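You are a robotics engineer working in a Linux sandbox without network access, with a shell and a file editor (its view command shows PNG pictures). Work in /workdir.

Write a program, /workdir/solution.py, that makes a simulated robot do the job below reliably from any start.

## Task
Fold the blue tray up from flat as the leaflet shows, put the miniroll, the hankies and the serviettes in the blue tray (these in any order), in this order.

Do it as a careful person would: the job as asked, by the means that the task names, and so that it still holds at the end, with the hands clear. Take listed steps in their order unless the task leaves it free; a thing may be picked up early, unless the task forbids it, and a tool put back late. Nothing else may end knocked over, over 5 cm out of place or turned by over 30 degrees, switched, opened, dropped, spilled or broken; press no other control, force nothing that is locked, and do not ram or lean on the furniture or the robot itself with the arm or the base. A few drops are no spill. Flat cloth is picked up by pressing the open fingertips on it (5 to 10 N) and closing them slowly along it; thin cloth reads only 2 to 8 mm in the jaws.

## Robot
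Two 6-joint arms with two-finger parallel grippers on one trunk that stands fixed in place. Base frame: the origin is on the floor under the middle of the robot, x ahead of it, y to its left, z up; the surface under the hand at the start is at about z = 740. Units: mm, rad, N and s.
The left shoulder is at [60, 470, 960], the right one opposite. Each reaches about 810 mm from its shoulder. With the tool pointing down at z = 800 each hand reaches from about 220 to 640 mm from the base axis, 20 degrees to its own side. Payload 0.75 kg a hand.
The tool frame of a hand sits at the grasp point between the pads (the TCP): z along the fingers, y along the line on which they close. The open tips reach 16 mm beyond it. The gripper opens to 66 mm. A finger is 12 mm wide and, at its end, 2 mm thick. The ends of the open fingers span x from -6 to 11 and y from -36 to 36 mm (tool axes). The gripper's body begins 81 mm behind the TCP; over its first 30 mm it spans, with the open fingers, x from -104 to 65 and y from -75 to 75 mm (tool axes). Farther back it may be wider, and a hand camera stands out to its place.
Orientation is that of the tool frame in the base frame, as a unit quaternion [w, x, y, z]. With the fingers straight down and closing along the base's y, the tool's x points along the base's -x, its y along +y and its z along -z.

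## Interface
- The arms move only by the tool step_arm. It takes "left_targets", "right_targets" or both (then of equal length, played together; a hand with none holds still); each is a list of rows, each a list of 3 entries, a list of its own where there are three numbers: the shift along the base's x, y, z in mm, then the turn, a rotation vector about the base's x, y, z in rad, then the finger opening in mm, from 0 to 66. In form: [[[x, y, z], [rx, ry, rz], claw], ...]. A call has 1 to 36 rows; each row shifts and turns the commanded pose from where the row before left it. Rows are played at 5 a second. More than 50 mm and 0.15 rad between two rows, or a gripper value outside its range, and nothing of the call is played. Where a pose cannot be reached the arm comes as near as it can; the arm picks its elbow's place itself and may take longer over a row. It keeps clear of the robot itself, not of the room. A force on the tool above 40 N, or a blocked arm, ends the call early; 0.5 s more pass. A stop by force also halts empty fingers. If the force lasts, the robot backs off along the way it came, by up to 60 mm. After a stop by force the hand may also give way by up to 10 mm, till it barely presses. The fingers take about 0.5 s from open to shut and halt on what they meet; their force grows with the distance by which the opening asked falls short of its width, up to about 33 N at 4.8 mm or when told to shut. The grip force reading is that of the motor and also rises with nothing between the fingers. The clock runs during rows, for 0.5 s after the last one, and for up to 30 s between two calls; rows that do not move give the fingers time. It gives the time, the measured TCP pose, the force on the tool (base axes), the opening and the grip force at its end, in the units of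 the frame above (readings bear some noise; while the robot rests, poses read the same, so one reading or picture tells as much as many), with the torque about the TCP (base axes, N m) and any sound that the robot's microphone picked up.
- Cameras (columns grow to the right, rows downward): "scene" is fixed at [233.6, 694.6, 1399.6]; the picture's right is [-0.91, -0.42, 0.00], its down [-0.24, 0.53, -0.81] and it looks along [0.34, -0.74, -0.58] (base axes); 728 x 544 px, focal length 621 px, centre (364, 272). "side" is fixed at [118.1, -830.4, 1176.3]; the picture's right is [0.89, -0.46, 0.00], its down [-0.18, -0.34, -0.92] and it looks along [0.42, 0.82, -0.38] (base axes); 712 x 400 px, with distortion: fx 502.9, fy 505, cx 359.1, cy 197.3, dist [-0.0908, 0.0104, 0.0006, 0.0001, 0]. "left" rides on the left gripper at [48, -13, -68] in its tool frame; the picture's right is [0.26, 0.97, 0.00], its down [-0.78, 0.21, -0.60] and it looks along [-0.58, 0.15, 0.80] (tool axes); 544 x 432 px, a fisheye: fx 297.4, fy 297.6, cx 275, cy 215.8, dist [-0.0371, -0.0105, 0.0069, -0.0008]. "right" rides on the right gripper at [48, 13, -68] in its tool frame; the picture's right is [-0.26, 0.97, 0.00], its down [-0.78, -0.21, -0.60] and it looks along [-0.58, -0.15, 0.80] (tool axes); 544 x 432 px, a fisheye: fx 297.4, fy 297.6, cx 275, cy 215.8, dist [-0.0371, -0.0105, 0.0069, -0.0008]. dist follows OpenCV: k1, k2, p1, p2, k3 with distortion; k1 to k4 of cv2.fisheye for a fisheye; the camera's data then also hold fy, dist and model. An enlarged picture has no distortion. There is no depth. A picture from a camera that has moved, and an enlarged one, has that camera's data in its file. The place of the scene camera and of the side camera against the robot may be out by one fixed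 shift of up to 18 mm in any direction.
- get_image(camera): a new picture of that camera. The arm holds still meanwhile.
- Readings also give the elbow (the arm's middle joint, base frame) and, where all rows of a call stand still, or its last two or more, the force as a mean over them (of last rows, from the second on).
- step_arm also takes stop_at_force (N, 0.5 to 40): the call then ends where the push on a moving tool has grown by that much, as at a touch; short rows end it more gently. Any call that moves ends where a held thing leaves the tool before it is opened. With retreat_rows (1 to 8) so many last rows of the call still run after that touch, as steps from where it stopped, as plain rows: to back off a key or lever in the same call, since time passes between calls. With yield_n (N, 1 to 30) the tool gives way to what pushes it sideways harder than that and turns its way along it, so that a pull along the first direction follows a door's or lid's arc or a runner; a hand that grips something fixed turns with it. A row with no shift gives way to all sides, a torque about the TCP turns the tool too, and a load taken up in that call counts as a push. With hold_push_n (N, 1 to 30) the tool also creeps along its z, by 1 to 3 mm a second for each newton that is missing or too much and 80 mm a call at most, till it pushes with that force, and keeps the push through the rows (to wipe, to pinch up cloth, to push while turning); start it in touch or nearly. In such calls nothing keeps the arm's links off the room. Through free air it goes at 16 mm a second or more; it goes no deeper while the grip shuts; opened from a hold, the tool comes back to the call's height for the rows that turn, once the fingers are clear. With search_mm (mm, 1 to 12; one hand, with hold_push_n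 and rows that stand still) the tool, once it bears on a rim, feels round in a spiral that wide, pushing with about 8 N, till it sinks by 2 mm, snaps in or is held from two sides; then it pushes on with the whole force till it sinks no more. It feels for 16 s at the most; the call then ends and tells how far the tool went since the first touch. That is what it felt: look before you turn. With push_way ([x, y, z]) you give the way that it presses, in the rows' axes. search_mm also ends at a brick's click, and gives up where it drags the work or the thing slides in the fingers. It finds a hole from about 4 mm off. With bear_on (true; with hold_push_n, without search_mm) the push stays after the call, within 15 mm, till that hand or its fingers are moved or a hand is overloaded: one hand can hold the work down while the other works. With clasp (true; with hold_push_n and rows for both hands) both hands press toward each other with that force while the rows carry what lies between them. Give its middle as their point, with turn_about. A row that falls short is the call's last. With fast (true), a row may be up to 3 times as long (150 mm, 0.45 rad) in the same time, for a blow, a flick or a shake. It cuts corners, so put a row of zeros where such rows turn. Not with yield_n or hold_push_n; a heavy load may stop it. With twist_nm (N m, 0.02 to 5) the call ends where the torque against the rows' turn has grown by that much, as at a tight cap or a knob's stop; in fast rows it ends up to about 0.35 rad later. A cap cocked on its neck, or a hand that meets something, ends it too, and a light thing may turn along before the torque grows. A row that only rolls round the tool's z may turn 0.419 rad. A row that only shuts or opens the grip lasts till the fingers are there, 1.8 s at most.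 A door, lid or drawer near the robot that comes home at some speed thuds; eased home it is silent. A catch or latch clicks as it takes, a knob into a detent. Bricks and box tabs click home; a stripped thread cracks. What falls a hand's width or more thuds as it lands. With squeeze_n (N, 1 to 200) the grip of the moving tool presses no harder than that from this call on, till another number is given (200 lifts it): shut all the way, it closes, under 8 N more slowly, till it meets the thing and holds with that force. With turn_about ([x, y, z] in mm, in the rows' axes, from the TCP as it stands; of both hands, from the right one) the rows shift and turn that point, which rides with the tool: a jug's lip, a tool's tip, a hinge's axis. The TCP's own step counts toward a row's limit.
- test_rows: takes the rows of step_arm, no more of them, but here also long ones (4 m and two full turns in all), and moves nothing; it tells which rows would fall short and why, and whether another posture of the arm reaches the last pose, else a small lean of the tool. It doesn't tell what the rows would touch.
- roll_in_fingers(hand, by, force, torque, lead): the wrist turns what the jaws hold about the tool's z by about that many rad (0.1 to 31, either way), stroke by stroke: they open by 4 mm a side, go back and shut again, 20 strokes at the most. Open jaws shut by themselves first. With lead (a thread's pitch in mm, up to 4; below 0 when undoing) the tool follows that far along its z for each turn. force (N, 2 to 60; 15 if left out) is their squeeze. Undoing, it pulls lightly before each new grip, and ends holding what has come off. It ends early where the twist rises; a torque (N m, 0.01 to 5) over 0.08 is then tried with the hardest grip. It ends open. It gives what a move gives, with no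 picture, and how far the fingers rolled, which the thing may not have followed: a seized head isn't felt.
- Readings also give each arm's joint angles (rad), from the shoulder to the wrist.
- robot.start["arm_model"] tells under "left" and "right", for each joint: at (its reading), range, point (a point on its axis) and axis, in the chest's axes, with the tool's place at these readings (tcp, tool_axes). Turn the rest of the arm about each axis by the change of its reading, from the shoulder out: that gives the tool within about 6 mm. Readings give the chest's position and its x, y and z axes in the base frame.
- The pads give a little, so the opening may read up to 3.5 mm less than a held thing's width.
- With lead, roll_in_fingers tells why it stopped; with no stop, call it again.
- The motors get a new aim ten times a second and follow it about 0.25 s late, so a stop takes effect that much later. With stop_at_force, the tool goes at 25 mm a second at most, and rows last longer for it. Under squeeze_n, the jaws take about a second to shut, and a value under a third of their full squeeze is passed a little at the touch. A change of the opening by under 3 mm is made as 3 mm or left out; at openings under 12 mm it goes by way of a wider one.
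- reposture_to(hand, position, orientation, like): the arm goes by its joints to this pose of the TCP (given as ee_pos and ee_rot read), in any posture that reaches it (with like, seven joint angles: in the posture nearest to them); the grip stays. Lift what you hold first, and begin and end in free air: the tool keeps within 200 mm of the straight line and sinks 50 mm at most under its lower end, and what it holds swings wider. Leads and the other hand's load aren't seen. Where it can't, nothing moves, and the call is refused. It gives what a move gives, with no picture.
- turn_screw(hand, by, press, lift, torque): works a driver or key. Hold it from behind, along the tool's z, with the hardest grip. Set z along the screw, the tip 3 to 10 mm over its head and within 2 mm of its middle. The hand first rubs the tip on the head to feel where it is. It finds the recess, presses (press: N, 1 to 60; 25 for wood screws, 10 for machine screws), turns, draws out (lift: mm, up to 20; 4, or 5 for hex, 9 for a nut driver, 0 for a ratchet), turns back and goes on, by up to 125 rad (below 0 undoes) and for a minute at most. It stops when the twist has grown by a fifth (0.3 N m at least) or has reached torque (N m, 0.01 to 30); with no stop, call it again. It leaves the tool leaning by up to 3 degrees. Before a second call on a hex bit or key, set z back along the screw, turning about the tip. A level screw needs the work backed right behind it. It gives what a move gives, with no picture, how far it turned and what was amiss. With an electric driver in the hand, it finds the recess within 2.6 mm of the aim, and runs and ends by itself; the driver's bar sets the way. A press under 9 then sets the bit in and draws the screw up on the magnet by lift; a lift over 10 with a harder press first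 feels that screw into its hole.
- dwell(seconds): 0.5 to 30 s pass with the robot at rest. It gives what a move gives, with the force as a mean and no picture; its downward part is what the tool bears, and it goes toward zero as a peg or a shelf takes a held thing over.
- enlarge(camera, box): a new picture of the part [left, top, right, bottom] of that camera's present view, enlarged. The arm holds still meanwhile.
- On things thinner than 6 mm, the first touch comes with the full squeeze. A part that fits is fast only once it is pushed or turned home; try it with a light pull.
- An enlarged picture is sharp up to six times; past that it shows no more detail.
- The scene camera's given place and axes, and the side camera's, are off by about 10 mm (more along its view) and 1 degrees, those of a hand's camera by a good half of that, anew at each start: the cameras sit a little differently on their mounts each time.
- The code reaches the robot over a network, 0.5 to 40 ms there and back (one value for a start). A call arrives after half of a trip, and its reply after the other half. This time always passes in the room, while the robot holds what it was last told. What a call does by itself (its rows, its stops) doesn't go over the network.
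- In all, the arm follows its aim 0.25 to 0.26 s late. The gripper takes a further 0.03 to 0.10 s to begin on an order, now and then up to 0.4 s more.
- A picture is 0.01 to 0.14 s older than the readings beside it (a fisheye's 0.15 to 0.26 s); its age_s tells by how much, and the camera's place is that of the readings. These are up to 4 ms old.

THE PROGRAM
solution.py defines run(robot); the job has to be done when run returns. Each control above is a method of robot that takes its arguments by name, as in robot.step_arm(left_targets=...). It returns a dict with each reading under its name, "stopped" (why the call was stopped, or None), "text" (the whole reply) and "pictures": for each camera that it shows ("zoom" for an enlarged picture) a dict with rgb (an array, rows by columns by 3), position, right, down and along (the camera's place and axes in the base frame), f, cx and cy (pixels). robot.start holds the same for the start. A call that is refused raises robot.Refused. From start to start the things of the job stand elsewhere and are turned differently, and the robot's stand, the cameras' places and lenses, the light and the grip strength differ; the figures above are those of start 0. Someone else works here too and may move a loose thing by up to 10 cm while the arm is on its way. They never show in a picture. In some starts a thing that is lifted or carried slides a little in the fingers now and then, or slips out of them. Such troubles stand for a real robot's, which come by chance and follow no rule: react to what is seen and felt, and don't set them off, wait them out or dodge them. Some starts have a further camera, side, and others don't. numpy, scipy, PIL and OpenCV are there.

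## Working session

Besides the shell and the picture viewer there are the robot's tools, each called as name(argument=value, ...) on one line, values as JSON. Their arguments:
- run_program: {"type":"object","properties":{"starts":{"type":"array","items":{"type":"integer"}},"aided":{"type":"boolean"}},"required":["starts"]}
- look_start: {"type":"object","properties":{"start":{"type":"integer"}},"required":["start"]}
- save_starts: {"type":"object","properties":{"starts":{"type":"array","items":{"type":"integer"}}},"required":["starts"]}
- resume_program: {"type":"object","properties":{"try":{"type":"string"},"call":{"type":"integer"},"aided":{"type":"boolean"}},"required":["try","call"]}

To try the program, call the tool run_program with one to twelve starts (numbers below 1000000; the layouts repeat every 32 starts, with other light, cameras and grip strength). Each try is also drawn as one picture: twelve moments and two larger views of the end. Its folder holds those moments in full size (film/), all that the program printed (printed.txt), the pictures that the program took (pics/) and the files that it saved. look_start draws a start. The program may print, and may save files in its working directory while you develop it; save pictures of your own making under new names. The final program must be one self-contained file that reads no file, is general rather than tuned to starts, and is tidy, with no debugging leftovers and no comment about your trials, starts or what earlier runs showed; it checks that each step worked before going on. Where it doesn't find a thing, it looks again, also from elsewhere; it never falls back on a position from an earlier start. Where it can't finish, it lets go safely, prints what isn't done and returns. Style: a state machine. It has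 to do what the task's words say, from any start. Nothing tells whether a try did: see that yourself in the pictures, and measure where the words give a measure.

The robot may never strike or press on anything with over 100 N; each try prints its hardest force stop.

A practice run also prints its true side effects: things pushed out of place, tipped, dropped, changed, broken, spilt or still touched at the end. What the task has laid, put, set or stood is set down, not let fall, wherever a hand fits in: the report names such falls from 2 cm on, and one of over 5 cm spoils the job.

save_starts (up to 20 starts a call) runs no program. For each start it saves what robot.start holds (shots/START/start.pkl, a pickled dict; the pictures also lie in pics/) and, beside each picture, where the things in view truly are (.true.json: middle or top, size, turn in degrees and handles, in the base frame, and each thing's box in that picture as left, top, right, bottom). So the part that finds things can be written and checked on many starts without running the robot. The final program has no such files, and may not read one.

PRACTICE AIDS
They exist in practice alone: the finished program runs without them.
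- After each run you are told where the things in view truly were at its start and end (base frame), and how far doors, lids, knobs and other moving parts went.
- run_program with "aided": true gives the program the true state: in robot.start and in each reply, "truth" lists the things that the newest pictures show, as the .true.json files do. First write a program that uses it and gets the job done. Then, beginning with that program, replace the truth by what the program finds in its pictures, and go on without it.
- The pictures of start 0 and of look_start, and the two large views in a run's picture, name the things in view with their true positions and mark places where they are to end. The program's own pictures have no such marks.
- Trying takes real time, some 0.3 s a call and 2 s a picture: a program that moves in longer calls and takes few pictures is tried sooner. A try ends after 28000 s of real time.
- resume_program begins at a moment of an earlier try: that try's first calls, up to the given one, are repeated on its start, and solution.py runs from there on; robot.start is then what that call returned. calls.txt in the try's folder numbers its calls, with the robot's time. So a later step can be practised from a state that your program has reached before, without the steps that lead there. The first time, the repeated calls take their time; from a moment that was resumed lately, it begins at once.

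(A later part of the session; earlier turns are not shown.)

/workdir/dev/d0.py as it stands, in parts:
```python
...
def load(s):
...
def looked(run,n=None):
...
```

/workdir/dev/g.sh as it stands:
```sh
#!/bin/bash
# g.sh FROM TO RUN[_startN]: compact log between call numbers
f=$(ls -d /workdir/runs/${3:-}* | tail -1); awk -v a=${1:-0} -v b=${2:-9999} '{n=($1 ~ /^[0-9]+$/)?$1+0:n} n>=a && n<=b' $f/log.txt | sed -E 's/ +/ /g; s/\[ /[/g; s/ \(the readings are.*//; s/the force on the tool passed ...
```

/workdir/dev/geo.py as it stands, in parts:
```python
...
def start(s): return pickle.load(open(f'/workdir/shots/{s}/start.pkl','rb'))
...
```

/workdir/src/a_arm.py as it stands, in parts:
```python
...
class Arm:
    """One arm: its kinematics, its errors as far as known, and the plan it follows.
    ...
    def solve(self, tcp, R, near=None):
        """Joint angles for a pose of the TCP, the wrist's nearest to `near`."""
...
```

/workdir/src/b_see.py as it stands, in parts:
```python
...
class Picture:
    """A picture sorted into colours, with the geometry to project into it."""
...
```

run_program(starts=[83,50], aided=true)

```text
start 83: the program ran to its end; ended at 188 s after 210 calls; force stops 0; side effects: none; picture: runs/061_start83/film.png
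truly, at the start (base frame, mm): blue tray middle [412.0, 28.0, 741.0], turned -45.0 degrees; miniroll middle [384.0, 271.0, 789.0], turned 129.0 degrees; blue tray inside top [415.0, 30.0, 743.0], turned -45.0 degrees; hankies middle [470.0, -383.0, 753.0], turned -94.0 degrees; serviettes middle [377.0, -310.0, 758.0], turned -103.0 degrees; blue tray right front ear middle [440.0, -136.0, 741.0], turned to 0.0 degrees (shut 90.0, open 0.0); blue tray front wall middle [343.0, -42.0, 741.0], turned to 0.0 degrees (shut 90.0, open 0.0); blue tray left outer wall middle [312.0, 126.0, 741.0], turned to 0.0 degrees (shut 90.0, open 0.0); blue tray left wall top middle [287.0, 150.0, 741.0], turned to 0.0 degrees (shut 90.0, open 0.0); blue tray right outer wall middle [511.0, -71.0, 741.0], turned to 0.0 degrees (shut 90.0, open 0.0); blue tray left front ear middle [248.0, 53.0, 741.0], turned to 0.0 degrees (shut 90.0, open 0.0); blue tray right wall top middle [536.0, -95.0, 741.0], turned to 0.0 degrees (shut 90.0, open 0.0); blue tray left back ear middle [384.0, 191.0, 741.0], turned to 0.0 degrees (shut 90.0, open 0.0); blue tray left inner wall middle [263.0, 174.0, 741.0], turned to 0.0 degrees (shut 90.0, open 0.0); blue tray right inner wall middle [561.0, -119.0, 741.0], turned to 0.0 degrees (shut 90.0, open 0.0); blue tray back wall middle [481.0, 98.0, 741.0], turned to 0.0 degrees (shut 90.0, open 0.0)
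truly, at the end (base frame, mm): blue tray middle [412.0, 28.0, 741.0], turned -45.0 degrees; miniroll middle [384.0, 271.0, 789.0], turned 129.0 degrees; blue tray inside top [415.0, 30.0, 743.0], turned -45.0 degrees; hankies middle [470.0, -383.0, 753.0], turned -94.0 degrees; serviettes middle [377.0, -310.0, 758.0], turned -103.0 degrees; blue tray right front ear middle [440.0, -136.0, 741.0], turned to 0.0 degrees (shut 90.0, open 0.0); blue tray right outer wall middle [511.0, -71.0, 741.0], turned to 0.0 degrees (shut 90.0, open 0.0); blue tray right wall top middle [536.0, -95.0, 741.0], turned to 0.0 degrees (shut 90.0, open 0.0); blue tray right inner wall middle [561.0, -119.0, 741.0], turned to 0.0 degrees (shut 90.0, open 0.0); blue tray left outer wall middle [312.0, 126.0, 741.0], turned to 0.0 degrees (shut 90.0, open 0.0); blue tray left wall top middle [287.0, 150.0, 741.0], turned to 0.0 degrees (shut 90.0, open 0.0); blue tray left inner wall middle [263.0, 174.0, 741.0], turned to 0.0 degrees (shut 90.0, open 0.0); blue tray front wall middle [343.0, -42.0, 741.0], turned to 0.0 degrees (shut 90.0, open 0.0); blue tray left back ear middle [384.0, 191.0, 741.0], turned to 0.0 degrees (shut 90.0, open 0.0); blue tray right back ear middle [576.0, 2.0, 741.0], turned to 0.0 degrees (shut 90.0, open 0.0); blue tray left front ear middle [248.0, 53.0, 741.0], turned to 0.0 degrees (shut 90.0, open 0.0)
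truly, parts that move: blue tray right front ear turns from 90 (shut) to 0 (open) degrees: 0 at the start, 0 to 0 on the way, 0 at the end; blue tray front wall turns from 90 (shut) to 0 (open) degrees: 0 at the start, 0 to 0 on the way, 0 at the end; blue tray left outer wall turns from 90 (shut) to 0 (open) degrees: 0 at the start, 0 to 0 on the way, 0 at the end; blue tray left wall top turns from 90 (shut) to 0 (open) degrees: 0 at the start, 0 to 0 on the way, 0 at the end; blue tray right outer wall turns from 90 (shut) to 0 (open) degrees: 0 at the start, 0 to 0 on the way, 0 at the end; blue tray left front ear turns from 90 (shut) to 0 (open) degrees: 0 at the start, 0 to 0 on the way, 0 at the end; blue tray right wall top turns from 90 (shut) to 0 (open) degrees: 0 at the start, 0 to 0 on the way, 0 at the end; blue tray left back ear turns from 90 (shut) to 0 (open) degrees: 0 at the start, 0 to 0 on the way, 0 at the end
Stopped: too many attempts at sliding the tray. Not done: folding the tray, packing the hankies, packing the serviettes, packing the miniroll.
t 187.6 calls 210 pics 116 {'sliding the tray': 17}

start 50: the program ran to its end; ended at 626 s after 427 calls; force stops 2, the hardest at 42 N; side effects: none; picture: runs/061_start50/film.png
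truly, at the start (base frame, mm): blue tray middle [476.0, -103.0, 741.0], turned -105.0 degrees; miniroll middle [526.0, 265.0, 789.0], turned 27.0 degrees; blue tray inside top [480.0, -104.0, 743.0], turned -105.0 degrees; hankies middle [649.0, -297.0, 753.0], turned -138.0 degrees; serviettes middle [478.0, -436.0, 758.0], turned -2.0 degrees; blue tray right wall top middle [430.0, -272.0, 741.0], turned to 0.0 degrees (shut 90.0, open 0.0); blue tray right outer wall middle [439.0, -238.0, 741.0], turned to 0.0 degrees (shut 90.0, open 0.0); blue tray right inner wall middle [421.0, -305.0, 741.0], turned to 0.0 degrees (shut 90.0, open 0.0); blue tray right front ear middle [347.0, -208.0, 741.0], turned to 0.0 degrees (shut 90.0, open 0.0); blue tray right back ear middle [534.0, -259.0, 741.0], turned to 0.0 degrees (shut 90.0, open 0.0); blue tray front wall middle [381.0, -78.0, 741.0], turned to 0.0 degrees (shut 90.0, open 0.0); blue tray back wall middle [571.0, -129.0, 741.0], turned to 0.0 degrees (shut 90.0, open 0.0); blue tray left front ear middle [418.0, 52.0, 741.0], turned to 0.0 degrees (shut 90.0, open 0.0); blue tray left outer wall middle [512.0, 32.0, 741.0], turned to 0.0 degrees (shut 90.0, open 0.0); blue tray left wall top middle [521.0, 66.0, 741.0], turned to 0.0 degrees (shut 90.0, open 0.0); blue tray left inner wall middle [530.0, 99.0, 741.0], turned to 0.0 degrees (shut 90.0, open 0.0)
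truly, at the end (base frame, mm): blue tray middle [392.0, -30.0, 741.0], turned -87.0 degrees; miniroll middle [390.0, 31.0, 792.0], turned -1.0 degrees; blue tray inside top [396.0, -30.0, 743.0], turned -87.0 degrees; hankies middle [394.0, -26.0, 756.0], turned -177.0 degrees; serviettes middle [396.0, -99.0, 761.0], turned 7.0 degrees; blue tray right wall top middle [397.0, -135.0, 805.0], turned to 83.9 degrees (shut 90.0, open 0.0); blue tray left wall top middle [387.0, 75.0, 805.0], turned to 83.2 degrees (shut 90.0, open 0.0); blue tray left front ear middle [350.0, 74.0, 772.0], turned to 89.6 degrees (shut 90.0, open 0.0); blue tray right front ear middle [360.0, -136.0, 772.0], turned to 89.6 degrees (shut 90.0, open 0.0); blue tray right outer wall middle [397.0, -138.0, 773.0], turned to 89.6 degrees (shut 90.0, open 0.0); blue tray left outer wall middle [387.0, 79.0, 773.0], turned to 89.6 degrees (shut 90.0, open 0.0); blue tray right inner wall middle [397.0, -131.0, 774.0], turned to 95.5 degrees (shut 90.0, open 0.0); blue tray left inner wall middle [387.0, 72.0, 774.0], turned to 96.1 degrees (shut 90.0, open 0.0); blue tray right back ear middle [434.0, -133.0, 772.0], turned to 89.6 degrees (shut 90.0, open 0.0); blue tray left back ear middle [424.0, 77.0, 772.0], turned to 89.6 degrees (shut 90.0, open 0.0); blue tray front wall middle [325.0, -33.0, 773.0], turned to 89.3 degrees (shut 90.0, open 0.0)
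truly, parts that move: blue tray right wall top turns from 90 (shut) to 0 (open) degrees: 0 at the start, -0.8 to 98.3 on the way, 83.9 at the end; blue tray right outer wall turns from 90 (shut) to 0 (open) degrees: 0 at the start, -0.1 to 90.5 on the way, 89.6 at the end; blue tray right inner wall turns from 90 (shut) to 0 (open) degrees: 0 at the start, 0 to 110.3 on the way, 95.5 at the end; blue tray right front ear turns from 90 (shut) to 0 (open) degrees: 0 at the start, -29.8 to 158.3 on the way, 89.6 at the end; blue tray right back ear turns from 90 (shut) to 0 (open) degrees: 0 at the start, -69 to 161.8 on the way, 89.6 at the end; blue tray front wall turns from 90 (shut) to 0 (open) degrees: 0 at the start, 0 to 147.5 on the way, 89.3 at the end; blue tray back wall turns from 90 (shut) to 0 (open) degrees: 0 at the start, 0 to 158.3 on the way, 89.4 at the end; blue tray left front ear turns from 90 (shut) to 0 (open) degrees: 0 at the start, -29.8 to 153.1 on the way, 89.6 at the end
The tray is folded; the miniroll, the hankies and the serviettes are in it.
t 625.5 calls 427 pics 138 {'sliding the tray': 2, 'recovering from a jolt or a slip': 2, 'closing end -1': 2, 'picking up the hankies': 3}
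```

```bash
cd /workdir; W=220 dev/g.sh 25 62 061_start83; grep -c "STATE drag" runs/061_start83/log.txt; grep "STATE drag" runs/061_start83/log.txt | cut -d' ' -f5- | uniq -c
```

```text
25 t21 w54 STATE decide 
25 t21 w56 STATE approach ('drag', None, None) 
 27 t42 travel r[-54.2 -126.2 133.9] lag[-1.2 -0.7 -1.1] r0.3 F[-11 4 1] q0.1 w0.0 l[-0.3 140.1 133.8] lag[-0.3 0.1 -1.2] r0.3 F[-1 -7 -2] q0.1 w0.0
 SEE tray [420.8 26.7 45.7] err [8.8 -1.3 0.7] agree [(78, 0), (33, 0), (38, 0)] | h[10 -2] | s[9 -2] | m[8 0]
 !! right hand out of reach, approached as far as the arm can: row 5 (row 5: joint 2 at its end (1 is at the shoulder); short by 31.0 mm and 0.0 rad)
 31 t44 press r[-25.4 -135.7 58.1] lag[0.0 0.0 0.0] r0.0 F[9 -3 0] q0.2 w0.0 l[-0.4 141.6 30.6] lag[-0.4 1.6 -0.5] r0.2 F[-2 -2 3] q0.2 w0.0
 !! right hand out of reach, approached as far as the arm can: row 1 (row 1: joint 2 at its end (1 is at the shoulder); short by 18.0 mm and 0.017 rad)
 32 t45 press r[-27.2 -135.6 51.7] lag[0.0 0.0 0.0] r0.0 F[-6 1 3] q0.2 w0.0 p2 l[-0.4 141.6 16.3] lag[-0.4 1.6 16.3] r0.3 F[0 -2 3] q0.2 w0.0 p2
32 t45 w78 STATE drag [370.0 0.0 25.0] 
 !! right hand out of reach, approached as far as the arm can: row 1 (row 1: joint 2 at its end (1 is at the shoulder); short by 13.0 mm and 0.035 rad)
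 33 t46 drag r[-27.5 -134.1 46.2] lag[0.0 0.0 0.0] r0.0 F[-3 1 1] q0.1 w0.0 p6 l[-1.1 148.2 26.4] lag[4.0 -0.5 11.1] r20.9 F[-2 -5 -5] q0.2 w0.0 p3
 34 t48 rise l[8.9 136.2 154.3] lag[10.1 -5.5 19.3] r21.8 F[0 -1 -4] q0.2 w0.0 r[-20.4 -131.4 144.8] lag[6.1 5.7 9.8] r2.5 F[1 0 -6] q0.2 w0.0
 SEE tray [421.0 26.5 45.8] err [9.0 -1.5 0.8] agree [(80, 0), (36, 0), (42, 0)] | h[10 -2] | s[9 -2] | m[8 0]
37 t48 w85 STATE decide 
37 t48 w87 STATE approach ('drag', None, None) 
 38 t51 travel r[-45.5 -119.8 150.8] lag[8.2 5.4 15.8] r3.0 F[-5 2 -2] q0.1 w0.0 l[10.4 134.9 154.3] lag[10.4 -5.1 19.3] r21.6 F[2 6 -1] q0.2 w0.0
 SEE tray [420.7 26.4 45.7] err [8.7 -1.6 0.7] agree [(81, 0), (38, 0), (41, 0)] | h[10 -2] | s[9 -2] | m[8 0]
 !! right hand out of reach, approached as far as the arm can: row 5 (row 5: joint 2 at its end (1 is at the shoulder); short by 30.0 mm and 0.0 rad)
 42 t53 press r[-21.6 -131.9 53.4] lag[0.0 0.0 0.0] r0.0 F[15 -4 -4] q0.2 w0.0 l[1.0 137.8 38.8] lag[1.0 -2.2 7.8] r8.5 F[-1 -1 3] q0.2 w0.0
 !! right hand out of reach, approached as far as the arm can: row 1 (row 1: joint 2 at its end (1 is at the shoulder); short by 10.0 mm and 0.017 rad)
 43 t54 press r[-25.4 -132.3 43.7] lag[0.0 0.0 0.0] r0.0 F[-1 0 0] q0.2 w0.0 p2 l[1.0 138.1 24.9] lag[1.0 -1.9 24.9] r8.6 F[-1 -2 3] q0.2 w0.0 p2
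43 t54 w96 STATE drag [370.0 0.0 25.0] 
 !! right hand out of reach, approached as far as the arm can: row 1 (row 1: joint 2 at its end (1 is at the shoulder); short by 13.0 mm and 0.035 rad)
 44 t54 drag r[-22.8 -133.0 47.1] lag[0.0 0.0 0.0] r0.0 F[-6 2 2] q0.2 w0.0 p6 l[1.4 145.5 42.5] lag[6.4 -3.3 18.6] r29.3 F[-2 -6 -5] q0.2 w0.0 p3
 45 t57 rise l[9.5 132.5 162.7] lag[11.5 -8.1 27.7] r29.8 F[-1 0 -5] q0.2 w0.0 r[-19.9 -131.7 143.1] lag[5.5 3.5 8.1] r2.8 F[1 0 -4] q0.2 w0.0
 SEE tray [420.9 26.3 45.8] err [8.9 -1.7 0.8] agree [(77, 0), (38, 0), (38, 0)] | h[10 -2] | s[9 -2] | m[8 0]
48 t57 w103 STATE decide 
48 t57 w105 STATE approach ('drag', None, None) 
 49 t60 travel r[-44.7 -123.2 148.3] lag[8.7 2.1 13.3] r3.4 F[9 -2 -2] q0.2 w0.0 l[12.1 132.4 161.4] lag[12.1 -7.6 26.4] r30.1 F[2 6 -1] q0.2 w0.0
 SEE tray [420.7 26.3 45.7] err [8.7 -1.7 0.7] agree [(79, 0), (44, 0), (40, 0)] | h[10 -2] | s[9 -2] | m[8 0]
 !! right hand out of reach, approached as far as the arm can: row 4 (row 4: joint 2 at its end (1 is at the shoulder); short by 10.0 mm and 0.0 rad)
 53 t62 press r[-25.3 -133.7 57.8] lag[0.0 0.0 0.0] r0.0 F[13 -3 -4] q0.1 w0.0 l[3.6 138.9 42.7] lag[3.6 -1.1 11.6] r11.9 F[-1 -2 2] q0.2 w0.0
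 !! right hand out of reach, approached as far as the arm can: row 1 (row 1: joint 2 at its end (1 is at the shoulder); short by 10.0 mm and 0.017 rad)
 54 t62 press r[-21.2 -135.0 60.1] lag[0.0 0.0 0.0] r0.0 F[-13 4 1] q0.1 w0.0 p2 l[3.7 139.1 27.1] lag[3.7 -0.9 27.1] r11.8 F[-1 -1 3] q0.2 w0.0 p2
54 t62 w114 STATE drag [370.0 0.0 25.0] 
 !! right hand out of reach, approached as far as the arm can: row 1 (row 1: joint 2 at its end (1 is at the shoulder); short by 9.0 mm and 0.017 rad)
 55 t63 drag r[-29.1 -133.5 47.9] lag[0.0 0.0 0.0] r0.0 F[-8 2 3] q0.2 w0.0 p6 l[4.0 145.1 48.1] lag[8.8 -3.7 21.9] r32.7 F[-2 -7 -4] q0.2 w0.0 p3
 56 t65 rise l[13.0 133.6 164.7] lag[15.8 -7.5 29.7] r33.4 F[0 0 -5] q0.2 w0.0 r[-16.1 -130.5 143.5] lag[7.7 6.1 8.5] r2.7 F[2 -1 -5] q0.2 w0.0
 SEE tray [420.8 26.2 45.7] err [8.8 -1.8 0.7] agree [(79, 0), (39, 0), (39, 0)] | h[10 -2] | s[9 -2] | m[8 0]
59 t65 w120 STATE decide 
59 t65 w122 STATE approach ('drag', None, None) 
 60 t69 travel r[-42.6 -121.8 148.3] lag[10.3 3.7 13.3] r3.2 F[7 -3 -3] q0.1 w0.0 l[14.8 132.5 164.4] lag[14.8 -7.5 29.4] r33.2 F[2 7 -2] q0.2 w0.0
 SEE tray [420.7 26.4 45.7] err [8.7 -1.6 0.7] agree [(80, 0), (45, 0), (41, 0)] | h[10 -2] | s[9 -2] | m[8 0]
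 !! right hand out of reach, approached as far as the arm can: row 4 (row 4: joint 2 at its end (1 is at the shoulder); short by 10.0 mm and 0.0 rad)
17
     17 drag  [ 370.0    0.0   25.0] 
```

```bash
cd /workdir; grep -E 'STATE (approach|drag|recover|fetch|pull|set_|finish)|!!' runs/061_start50/log.txt | cut -c1-170; grep -B7 -A2 "STATE recover" runs/061_start50/log.txt | sed -E 's/ +/ /g; s/\[ /[/g' | cut -c1-220
```

```text
25 t22 w49 STATE approach ('drag', None, None)  
     !! left hand out of reach, approached as far as the arm can: row 7 (row 7: joint 2 at its end (1 is at the shoulder); short by 8.0 mm and 0.017 rad)
31 t34 w63 STATE drag  [390.0 -40.0  20.0] 
36 t43 w84 STATE approach ('crease', ('wall', -1), 'right')  
59 t72 w137 STATE approach ('crease', ('inner', -1), 'right')  
77 t100 w185 STATE approach ('crease', ('wall', 1), 'left')  
     !! stopped in row 2 (right hand): the force on the tool passed its limit at 40 N (the readings are from after the stop); the commanded pose is now the measured one
96 t131 w234 STATE recover   
102 t138 w246 STATE approach ('crease', ('inner', 1), 'left')  
126 t170 w303 STATE approach ('wall', ('wall', 1), 'left')  
145 t204 w354 STATE approach ('wall', ('wall', -1), 'right')  
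164 t236 w401 STATE approach ('ear', ('ear', -1, -1), 'right')  
182 t264 w451 STATE approach ('ear', ('ear', 1, 1), 'left')  
200 t296 w513 STATE approach ('drag', None, None)  
207 t307 w528 STATE drag  [390.0 -20.0  -5.0] 
212 t313 w544 STATE approach ('ear', ('ear', 1, -1), 'right')  
229 t343 w599 STATE approach ('ear', ('ear', -1, 1), 'left')  
247 t372 w658 STATE approach ('end', ('inner', 1), 'left')  
     !! heard: click, click
278 t425 w749 STATE approach ('end', ('inner', -1), 'right')  
     !! stopped in row 4 (right hand): the force on the tool passed its limit at 42 N (the readings are from after the stop); the commanded pose is now the measured one
298 t465 w822 STATE recover   
304 t472 w834 STATE approach ('end', ('inner', -1), 'right')  
     !! heard: click, click
333 t509 w899 STATE fetch   serviettes
341 t522 w914 STATE set_in_tray   
355 t536 w936 STATE fetch   hankies
362 t548 w948 STATE recover   
368 t554 w958 STATE fetch   hankies
375 t565 w973 STATE recover   
381 t570 w983 STATE fetch   hankies
388 t580 w996 STATE set_in_tray   
402 t596 w1026 STATE fetch   miniroll
409 t607 w1038 STATE set_in_tray   
423 t621 w1066 STATE finish   
 91 t120 crease l[102.1 85.0 2.9] lag[2.0 -0.0 2.3] r0.9 F[3 -5 18] q-0.7 w66.0 p12 fw=15 riw=14
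 92 t126 crease l[101.1 84.7 3.1] lag[1.0 -0.3 2.5] r0.6 F[0 3 18] q-0.6 w63.5 p12 fw=15 riw=14
 93 t126 crease l[68.2 84.7 4.4] lag[1.1 -0.3 2.6] r0.6 F[1 4 17] q-0.6 w63.5 p12 fw=15 riw=14
 94 t128 crease l[70.0 86.0 3.6] lag[2.9 1.0 1.8] r1.9 F[6 -2 12] q-0.4 w60.5 p12 fw=15 bw=21 riw=14
 95 t130 crease l[71.0 85.8 3.7] lag[3.8 0.8 1.9] r2.4 F[3 1 22] q-0.7 w59.5 p8 fw=15 bw=40 riw=14
 !! stopped in row 2 (right hand): the force on the tool passed its limit at 40 N (the readings are from after the stop); the commanded pose is now the measured one
 96 t131 crease l[72.1 85.1 4.3] lag[0.0 0.0 0.0] r0.0 F[1 -4 3] q-0.0 w65.5 fw=15 bw=14 riw=14
96 t131 w234 STATE recover 
 97 t132 open_hands l[72.4 84.9 4.6] lag[0.3 -0.2 0.3] r0.3 F[3 -4 1] q0.1 w65.8 r[0.1 -87.8 3.4] lag[-0.0 0.3 0.8] r0.2 F[-3 -1 1] q0.2 w34.0
 98 t134 rise l[94.4 91.0 134.8] lag[-3.4 1.3 -0.2] r0.5 F[1 0 -5] q0.2 w66.0 r[-1.5 -88.7 132.1] lag[-1.7 -0.8 -2.9] r0.4 F[1 0 -5] q0.2 w34.0
--
 293 t454 close_end r[-0.7 -57.0 71.1] lag[-0.7 -1.4 -3.7] r0.8 F[-7 -7 5] q0.1 w65.0 p4 fw=88 bw=88 lfe=90 lbe=90 low=90 lwt=83 liw=96 rfe=92 rbe=94 row=90 rwt=55 riw=34
 294 t456 close_end r[-1.2 -60.2 56.5] lag[-1.2 -4.6 -0.4] r1.7 F[-8 -5 10] q0.2 w64.8 p4 fw=88 bw=88 lfe=90 lbe=90 low=90 lwt=83 liw=96 rfe=92 rbe=92 row=88 rwt=92 riw=36
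 295 t459 close_end r[0.8 -79.0 121.5] lag[0.8 -0.0 1.5] r0.6 F[1 0 -4] q0.2 w64.8 fw=88 bw=88 lfe=90 lbe=90 low=90 lwt=83 liw=96 rfe=91 rbe=92 row=88 rwt=47 riw=17
 296 t461 close_end r[0.4 -164.5 101.5] lag[0.4 0.6 2.4] r0.7 F[1 2 4] q0.2 w64.8 fw=88 bw=88 lfe=90 lbe=90 low=90 lwt=83 liw=96 rfe=91 rbe=92 row=39 rwt=60 riw=20
 297 t464 close_end r[0.8 -93.0 60.8] lag[0.8 -1.6 9.3] r0.2 F[-10 -9 17] q0.7 w65.8 p1 fw=89 bw=88 lfe=90 lbe=90 low=90 lwt=83 liw=96 rfe=97 rbe=97 row=75 rwt=77 riw=33
 !! stopped in row 4 (right hand): the force on the tool passed its limit at 42 N (the readings are from after the stop); the commanded pose is now the measured one
 298 t465 close_end r[1.0 -86.9 64.0] lag[0.0 0.0 0.0] r0.0 F[1 1 3] q0.3 w44.5 fw=89 bw=88 lfe=90 lbe=90 low=90 lwt=83 liw=96 rfe=95 rbe=95 row=90 rwt=69 riw=26
298 t465 w822 STATE recover 
 299 t466 open_hands l[2.4 42.2 4.6] lag[1.6 0.7 0.0] r0.3 F[2 -2 0] q0.2 w66.0 r[1.1 -85.7 64.1] lag[0.1 1.2 0.0] r0.3 F[3 2 2] q0.2 w53.8
 300 t468 rise l[1.4 44.8 134.0] lag[-0.6 2.8 -1.0] r0.2 F[0 -1 -4] q0.2 w66.0 r[-0.0 -87.1 133.5] lag[-1.0 -0.2 -1.5] r0.2 F[1 1 -4] q0.2 w53.8
--
355 t536 w936 STATE fetch hankies
 356 t541 travel r[223.6 -303.2 132.4] lag[-1.4 -1.1 -2.6] r0.5 F[-14 -3 -1] q0.1 w66.0 l[-60.5 216.8 168.6] lag[-0.5 1.8 -1.4] r0.3 F[3 -2 -2] q0.2 w66.0
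 359 t543 fetch r[225.9 -302.3 133.8] lag[1.0 -0.2 -1.2] r0.4 F[-14 -3 -1] q0.2 w42.0
 360 t544 take r[234.2 -280.9 76.9] lag[2.3 2.8 0.9] r0.2 F[-8 -2 1] q0.2 w42.0
 361 t546 take r[239.4 -279.4 30.7] lag[0.2 -1.3 -1.3] r0.2 F[-13 -4 3] q0.2 w42.0
 362 t548 take r[241.6 -278.8 31.2] lag[2.3 -0.7 -0.8] r0.2 F[-3 0 2] q0.2 w0.0
 SEE tray [397.5 -28.6 2.6] err [5.5 -2.6 -0.4] fw=89/91 bw=89/89 lfe=90/89 lbe=90/89 low=90/88 lwt=83/86 liw=96/94 rfe=90/89 rbe=90/89 row=90/87 rwt=84/86 riw=96/94 agree [(125, 0), (58, 0), (30, 0)] | h[-1 0]R | s[7 -7
362 t548 w948 STATE recover 
 363 t550 open_hands l[-61.2 216.2 169.7] lag[-1.2 1.2 -0.3] r0.3 F[1 0 -3] q0.1 w66.0 r[242.7 -278.5 30.9] lag[3.5 -0.5 -1.1] r0.4 F[5 0 2] q0.2 w14.0
 364 t551 rise r[236.9 -276.1 136.8] lag[1.7 2.8 1.8] r0.2 F[1 0 -5] q0.2 w14.0
--
368 t554 w958 STATE fetch hankies
 369 t557 travel r[226.7 -303.3 135.2] lag[-0.9 -2.4 0.2] r0.3 F[-14 -3 -2] q0.1 w66.0 l[-60.2 215.2 170.7] lag[-0.2 0.2 0.7] r0.4 F[2 -1 0] q0.2 w66.0
 372 t559 fetch r[227.3 -303.2 134.6] lag[-0.3 -2.4 -0.4] r0.3 F[-14 -4 -1] q0.2 w42.0
 373 t560 take r[232.2 -281.8 77.4] lag[1.2 2.0 1.4] r0.3 F[2 1 3] q0.1 w42.0
 374 t562 take r[240.5 -277.8 32.0] lag[2.2 0.2 -0.0] r0.1 F[-13 -4 2] q0.1 w42.0
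 375 t565 take r[240.9 -276.9 32.2] lag[2.6 1.1 0.2] r0.3 F[-14 -3 2] q0.0 w0.0
 SEE tray [397.4 -28.5 2.6] err [5.4 -2.5 -0.4] fw=89/91 bw=89/89 lfe=90/89 lbe=90/89 low=90/88 lwt=83/86 liw=96/94 rfe=90/89 rbe=90/89 row=90/86 rwt=84/85 riw=96/94 agree [(125, 0), (56, 0), (57, 0)] | h[-3 0]R | s[7 -7
375 t565 w973 STATE recover 
 376 t566 open_hands l[-60.3 215.0 171.2] lag[-0.3 -0.0 1.2] r0.4 F[1 -1 0] q0.1 w66.0 r[241.3 -276.7 32.2] lag[2.9 1.3 0.2] r0.3 F[-3 -2 2] q0.2 w14.0
 377 t567 rise r[239.6 -276.5 138.4] lag[4.6 2.2 3.4] r0.2 F[-1 1 -4] q0.2 w14.0
```

```bash
cd /workdir; ls runs/061_start50/pics | grep png | tail -42 | tr '\n' ' '; cat >> dev/d0.py <<'E'
def runpics(run,names):
    """Pictures by file name, with the calibration of the run's last look"""
    from PIL import Image
    d=glob.glob(f'runs/{run}*')[0]; L=looked(sorted(glob.glob(d+'/look_*.pkl'))[-1]); S=start(int(d.split('start')[-1])%32)
    cams={(p.arm.name if p.arm else 'scene'):p.camera for p in L.pics}; P=[]
    A=lambda c:(lambda u,_,v:u@v)(*np.linalg.svd(np.c_[c['right'],c['down'],c['along']]))
    for n in names:
        h=n.split('_')[1]; c=json.load(open(f'{d}/pics/{n}.json')); c['rgb']=np.array(Image.open(f'{d}/pics/{n}.png').convert('RGB'))
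        if h!='scene':
            a=cams[h].arm; p0,R0=Arm(h,S).read_pose; m=R0.T@(S['pictures'][h]['position']-p0); M=R0.T@A(S['pictures'][h]); R=A(c)@M.T
            a.read_q=a.solve(c['position']-R@m,R); a.width=66
        P.append(Picture(c,cams[h]))
    return P
E
```

```text
338_left.png 339_right.png 363_scene.png 364_left.png 365_right.png 368_right.png 369_scene.png 376_scene.png 377_left.png 378_right.png 385_scene.png 386_left.png 387_right.png 389_right.png 390_scene.png 398_scene.png 399_left.png 400_right.png 402_right.png 403_scene.png 411_scene.png 412_left.png 413_right.png 415_right.png 416_scene.png 423_scene.png 424_left.png 425_right.png 432_scene.png 433_left.png 434_right.png 436_left.png 437_scene.png 444_scene.png 445_left.png 446_right.png 453_scene.png 454_left.png 455_right.png 457_scene.png 458_left.png 459_right.png 
```

```bash
cd /workdir && wc -l src/* && cat src/a_arm.py
```

```text
  271 src/a_arm.py
  388 src/b_see.py
  153 src/c_things.py
  289 src/d_steps.py
  193 src/e_hands.py
  519 src/f_job.py
 1813 total
"""Folds a card tray up from its flat blank and packs a roll and two packs into it.

Lengths are in mm and forces in N; angles are in degrees where poses of the job are
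named and in radians inside the kinematics. The tray's own axes are X across it (away
from the robot) and Y along it (to the left).
"""
import collections
import itertools

import cv2
import numpy as np
from scipy import ndimage
from scipy.spatial.transform import Rotation

rad, deg = np.radians, np.degrees
X, Y, Z = np.eye(3)
NO_PUSH = np.zeros(3)
TABLE = 740.0
SIDE = {"left": 1, "right": -1}
OTHER = {"left": "right", "right": "left"}
HAND_AT = {1: "left", -1: "right"}


# ---------------------------------------------------------------- geometry

def norm(v):
    return float(np.linalg.norm(v))


def unit(v):
    return np.asarray(v, float) / max(norm(v), 1e-9)


def turn(v):
    """Rotation matrix of a rotation vector."""
    return cv2.Rodrigues(np.asarray(v, float))[0]


def turn_of(R):
    return Rotation.from_matrix(R).as_rotvec()


def level(angle):
    """Level unit vector at an angle from the x axis."""
    return np.array([np.cos(angle), np.sin(angle), 0.0])


def wrapped(angle, period):
    return (angle + period / 2) % period - period / 2


def posture(back, lean=0.0, tilt=0.0):
    """Hand pointing down with its x axis along the level direction `back`; the fingers
    swing by `lean` degrees toward that axis and by `tilt` degrees along the jaws' line."""
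    return np.c_[back, np.cross(-Z, back), -Z] @ turn(-X * rad(tilt)) @ turn(Y * rad(lean))


# ---------------------------------------------------------------- arms

JOINTS = [0, 1, 3, 4, 5, 6]
UPPER_ARM, FOREARM, WRIST_TO_TCP, CRANK = 305.9, 300.0, 199.8, 0.1974
TOOL_AXES = np.array([[0, 0, 1], [0, 1, 0], [-1, 0, 0.0]])
STIFFNESS = np.array([60, 140, 170, 15, 30, 10.0])
FINGERTIP = np.array([0, 0, 16.0])
WRIST_TO_TIP = WRIST_TO_TCP + FINGERTIP[2]
REACH, WRIST_ROLL = 583.0, 2.92
SHOULDER = {name: np.array([60, 470 * side, 960.0]) for name, side in SIDE.items()}


def finger_points(jaws, side):
    """Points round one finger, from the middle of the fingertips in tool axes."""
    return np.array([(x * min(6 + 0.3 * up, 27), side * (jaws / 2 + y * (2 + min(0.27 * up, 25))), -up)
                     for up in range(0, 97, 16) for x in (-1, 0, 1) for y in (0, 1)])


class Arm:
    """One arm: its kinematics, its errors as far as known, and the plan it follows.

    Plans are made for the true hand. `offset` (true minus read joint angles) and a model
    of how the soft joints come to rest off their aim turn them into commands.
    """

    def __init__(self, name, reading):
        self.name = name
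        self.mirror = -SIDE[name]
        self.shoulder = SHOULDER[name]
        self.offset = np.zeros(6)
        self.point = FINGERTIP
        self.jaws = min(reading[name + "_grip_width"], 66)
        self.read(reading)
        self.restart()

    def chain(self, q):
        """TCP, tool axes, joint axes and a point on each joint's axis."""
        m = self.mirror
        A = turn(Z * m * q[0])
        elbow = self.shoulder + A @ turn(Y * (q[1] + CRANK)) @ Z * UPPER_ARM
        B = A @ turn(Y * (q[1] + q[2] - np.pi / 2))
        wrist = elbow + B[:, 0] * FOREARM
        C = B @ turn(X * m * q[3])
        D = C @ turn(Y * q[4])
        R = D @ turn(X * m * q[5]) @ TOOL_AXES
        axes = np.array([m * Z, A[:, 1], A[:, 1], m * B[:, 0], C[:, 1], m * D[:, 0]])
        points = np.array([self.shoulder, self.shoulder, elbow, wrist, wrist, wrist])
        return wrist + R[:, 2] * WRIST_TO_TCP, R, axes, points

    def solve(self, tcp, R, near=None):
        """Joint angles for a pose of the TCP, the wrist's nearest to `near`."""
        w = tcp - R[:, 2] * WRIST_TO_TCP - self.shoulder
        d = min(norm(w), UPPER_ARM + FOREARM - 0.01)
        pan = np.arctan2(w[1], w[0])
        lift = np.arctan2(np.hypot(w[0], w[1]), w[2]) - np.arccos(
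            (UPPER_ARM ** 2 + d * d - FOREARM ** 2) / (2 * UPPER_ARM * d))
        bend = np.arccos((d * d - UPPER_ARM ** 2 - FOREARM ** 2) / (2 * UPPER_ARM * FOREARM))
        M = (turn(Z * pan) @ turn(Y * (lift + bend - np.pi / 2))).T @ R @ TOOL_AXES.T
        m = self.mirror
        q = np.array([m * pan, lift - CRANK, bend + CRANK, m * np.arctan2(M[1, 0], -M[2, 0]),
                      np.arccos(np.clip(M[0, 0], -1, 1)), m * np.arctan2(M[0, 1], M[0, 2])])
        if near is None:
            return q
        options = [q, q * [1, 1, 1, 1, -1, 1] + [0, 0, 0, np.pi, 0, np.pi]]
        for option in options:
            option[3:] = near[3:] + wrapped(option[3:] - near[3:], 2 * np.pi)
        return min(options, key=lambda option: abs(option - near).sum())

    def reachable(self, tip, R, reach=REACH):
        """The place nearest to `tip`, at its height, that the fingertips reach with ease."""
        w = tip - R[:, 2] * WRIST_TO_TIP - self.shoulder
        excess = np.hypot(w[0], w[1]) - np.sqrt(reach ** 2 - w[2] ** 2)
        return tip - unit(w * [1, 1, 0]) * max(excess, 0)

    def read(self, reading):
        w, x, y, z = reading[self.name + "_ee_rot"]
        self.read_pose = (np.array(reading[self.name + "_ee_pos"]),
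                          Rotation.from_quat([x, y, z, w]).as_matrix())
        self.read_q = self.solve(*self.read_pose, np.array(reading[self.name + "_joint angles"])[JOINTS])
        self.force = np.array(reading[self.name + "_contact_force"])
        self.torque = np.array(reading[self.name + "_ft_torque"])
        self.width = reading[self.name + "_grip_width"]
        self.grip_force = reading[self.name + "_finger_force"]

    def where(self, point=None):
        """Where a point of the hand (the working point, if none is given) truly is."""
        tcp, R = self.chain(self.read_q + self.offset)[:2]
        return tcp + R @ (self.point if point is None else point)

    def axes(self):
        return self.chain(self.read_q + self.offset)[1]

    def lag(self):
        return self.where() - self.tip

    def stretch(self, tip, R):
        """Distance from the shoulder to the wrist at a pose of the fingertips."""
        return norm(tip - R[:, 2] * WRIST_TO_TIP - self.shoulder)

    def restart(self, push=NO_PUSH):
        """Plans on from the measured pose, in which the robot holds the arm after a stop."""
        self.q = self.read_q + self.offset
        self.tip, self.R = self.where(), self.axes()
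        self.push = push
        self.heading = np.zeros(6)
        self.sent = self.chain(self.read_q - self.give())[:2]

    def work_with(self, point):
        """Makes another point of the hand the one that waypoints place."""
        self.tip = self.tip + self.R @ (point - self.point)
        self.point = np.array(point, float)

    def give(self):
        """How far the joints rest from their aim: by weight, friction and the planned push."""
        tcp, R, axes, points = self.chain(self.q)
        torque = lambda at, force: np.cross(axes, at - points) @ force / 1000
        weight = (torque(points[2], -2.8 * Z) * [1, 1, 0, 0, 0, 0] + torque(points[3], -2.5 * Z)
                  + torque(tcp + R @ [-15, 0, -115], -2.1 * Z))
        play = np.array([1.7, 5.2 * abs(weight[1]), 6.8, 2, 4, 2]) * 1e-3
        return (weight - torque(self.tip, self.push)) / STIFFNESS - play * self.heading

    def plan(self, waypoints, speed, rate):
        """Cuts waypoints (tip, axes, jaws, push; None keeps a value) into rows."""
        now, steps = [self.tip, self.R, self.jaws, self.push], []
        for waypoint in waypoints:
            goal = [old if new is None else new
                    for old, new in itertools.zip_longest(now, waypoint)]
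            shift, swing, gain = goal[0] - now[0], turn_of(goal[1] @ now[1].T), goal[3] - now[3]
            count = max(1, norm(shift) / speed, norm(swing) / rate, norm(gain) / 3)
            by_joints = norm(swing) > 0.6
            if by_joints:
                begin = self.solve(now[0] - now[1] @ self.point, now[1], None if steps else self.q)
                change = self.solve(goal[0] - goal[1] @ self.point, goal[1]) - begin
                count = max(count, norm(change[3:]) / rate)
            count = int(np.ceil(count))
            for part in np.arange(1, count + 1) / count:
                R = self.chain(begin + change * part)[1] if by_joints else turn(swing * part) @ now[1]
                jaws = goal[2] if min(now[2], goal[2]) < 12 else round(now[2] + (goal[2] - now[2]) * part)
                steps.append((now[0] + shift * part, R, jaws, now[3] + gain * part))
            now = goal
        return steps

    def row(self, step):
        self.tip, self.R, self.jaws, self.push = step
        q = self.solve(self.tip - self.R @ self.point, self.R, self.q)
        self.heading = np.clip(self.heading + (q - self.q) / 0.002, -1, 1)
        self.q = q
        tcp, R = self.chain(q - self.offset - self.give())[:2]
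        shift, swing = tcp - self.sent[0], turn_of(R @ self.sent[1].T)
        shift = unit(shift) * min(norm(shift), 49.5)
        swing = unit(swing) * min(norm(swing), 0.149)
        self.sent = self.sent[0] + shift, turn(swing) @ self.sent[1]
        return [shift.tolist(), swing.tolist(), float(self.jaws)]

    def learn(self):
        """At rest in free air: takes most of the miss into the next commands."""
        tcp, R = self.chain(self.q - self.offset)[:2]
        self.sent = (self.sent[0] + 0.6 * (self.read_pose[0] - tcp),
                     turn(0.6 * turn_of(self.read_pose[1] @ R.T)) @ self.sent[1])


class Jolt(Exception):
    """A move was cut short, by the force limit or by a carried thing slipping out."""


class Body:
    """Both arms, moved together along waypoints."""

    def __init__(self, robot):
        self.robot = robot
        self.arms = {name: Arm(name, robot.start) for name in SIDE}
        self.clicks = 0
        self.carrying = False

    def take(self, reply):
        for arm in self.arms.values():
            arm.read(reply)
        self.clicks += sum(line.count("click") for line in reply["text"].split("\n") if "heard" in line)

    def go(self, paths, speed=35, rate=0.14, rest=0, free=False, **options):
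        """Follows the waypoints of each hand in `paths`, `speed` mm and `rate` rad a row."""
        plans = {name: self.arms[name].plan(path, speed, rate) for name, path in paths.items()}
        length = max(map(len, plans.values())) + rest
        for plan in plans.values():
            plan += plan[-1:] * (length - len(plan))
        done = 0
        while done < length:
            rows = {name + "_targets": [self.arms[name].row(step) for step in plan[done:done + 36]]
                    for name, plan in plans.items()}
            reply = self.robot.step_arm(**rows, **options)
            self.take(reply)
            slipped = "left the tool" in reply["text"]
            if reply["stopped"] and not slipped:
                for arm in self.arms.values():
                    arm.restart()
                raise Jolt(reply["stopped"])
            reached = done + 36
            for name, plan in plans.items():
                arm = self.arms[name]
                if reply["stopped"] or name + " hand out of reach" in reply["text"]:
                    arm.restart(NO_PUSH if reply["stopped"] else arm.push)
                    free = False
                if reply["stopped"]:
                    gaps = [norm(tip - arm.tip) + 100 * norm(R - arm.R) for tip, R, *_ in plan[done:done + 36]]
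                    reached = min(reached, done + 1 + int(np.argmin(gaps)))
            if slipped and self.carrying:
                raise Jolt(reply["stopped"])
            done = reached
        if free:
            for name in plans:
                self.arms[name].learn()

    def dwell(self, seconds):
        self.take(self.robot.dwell(seconds=seconds))
```

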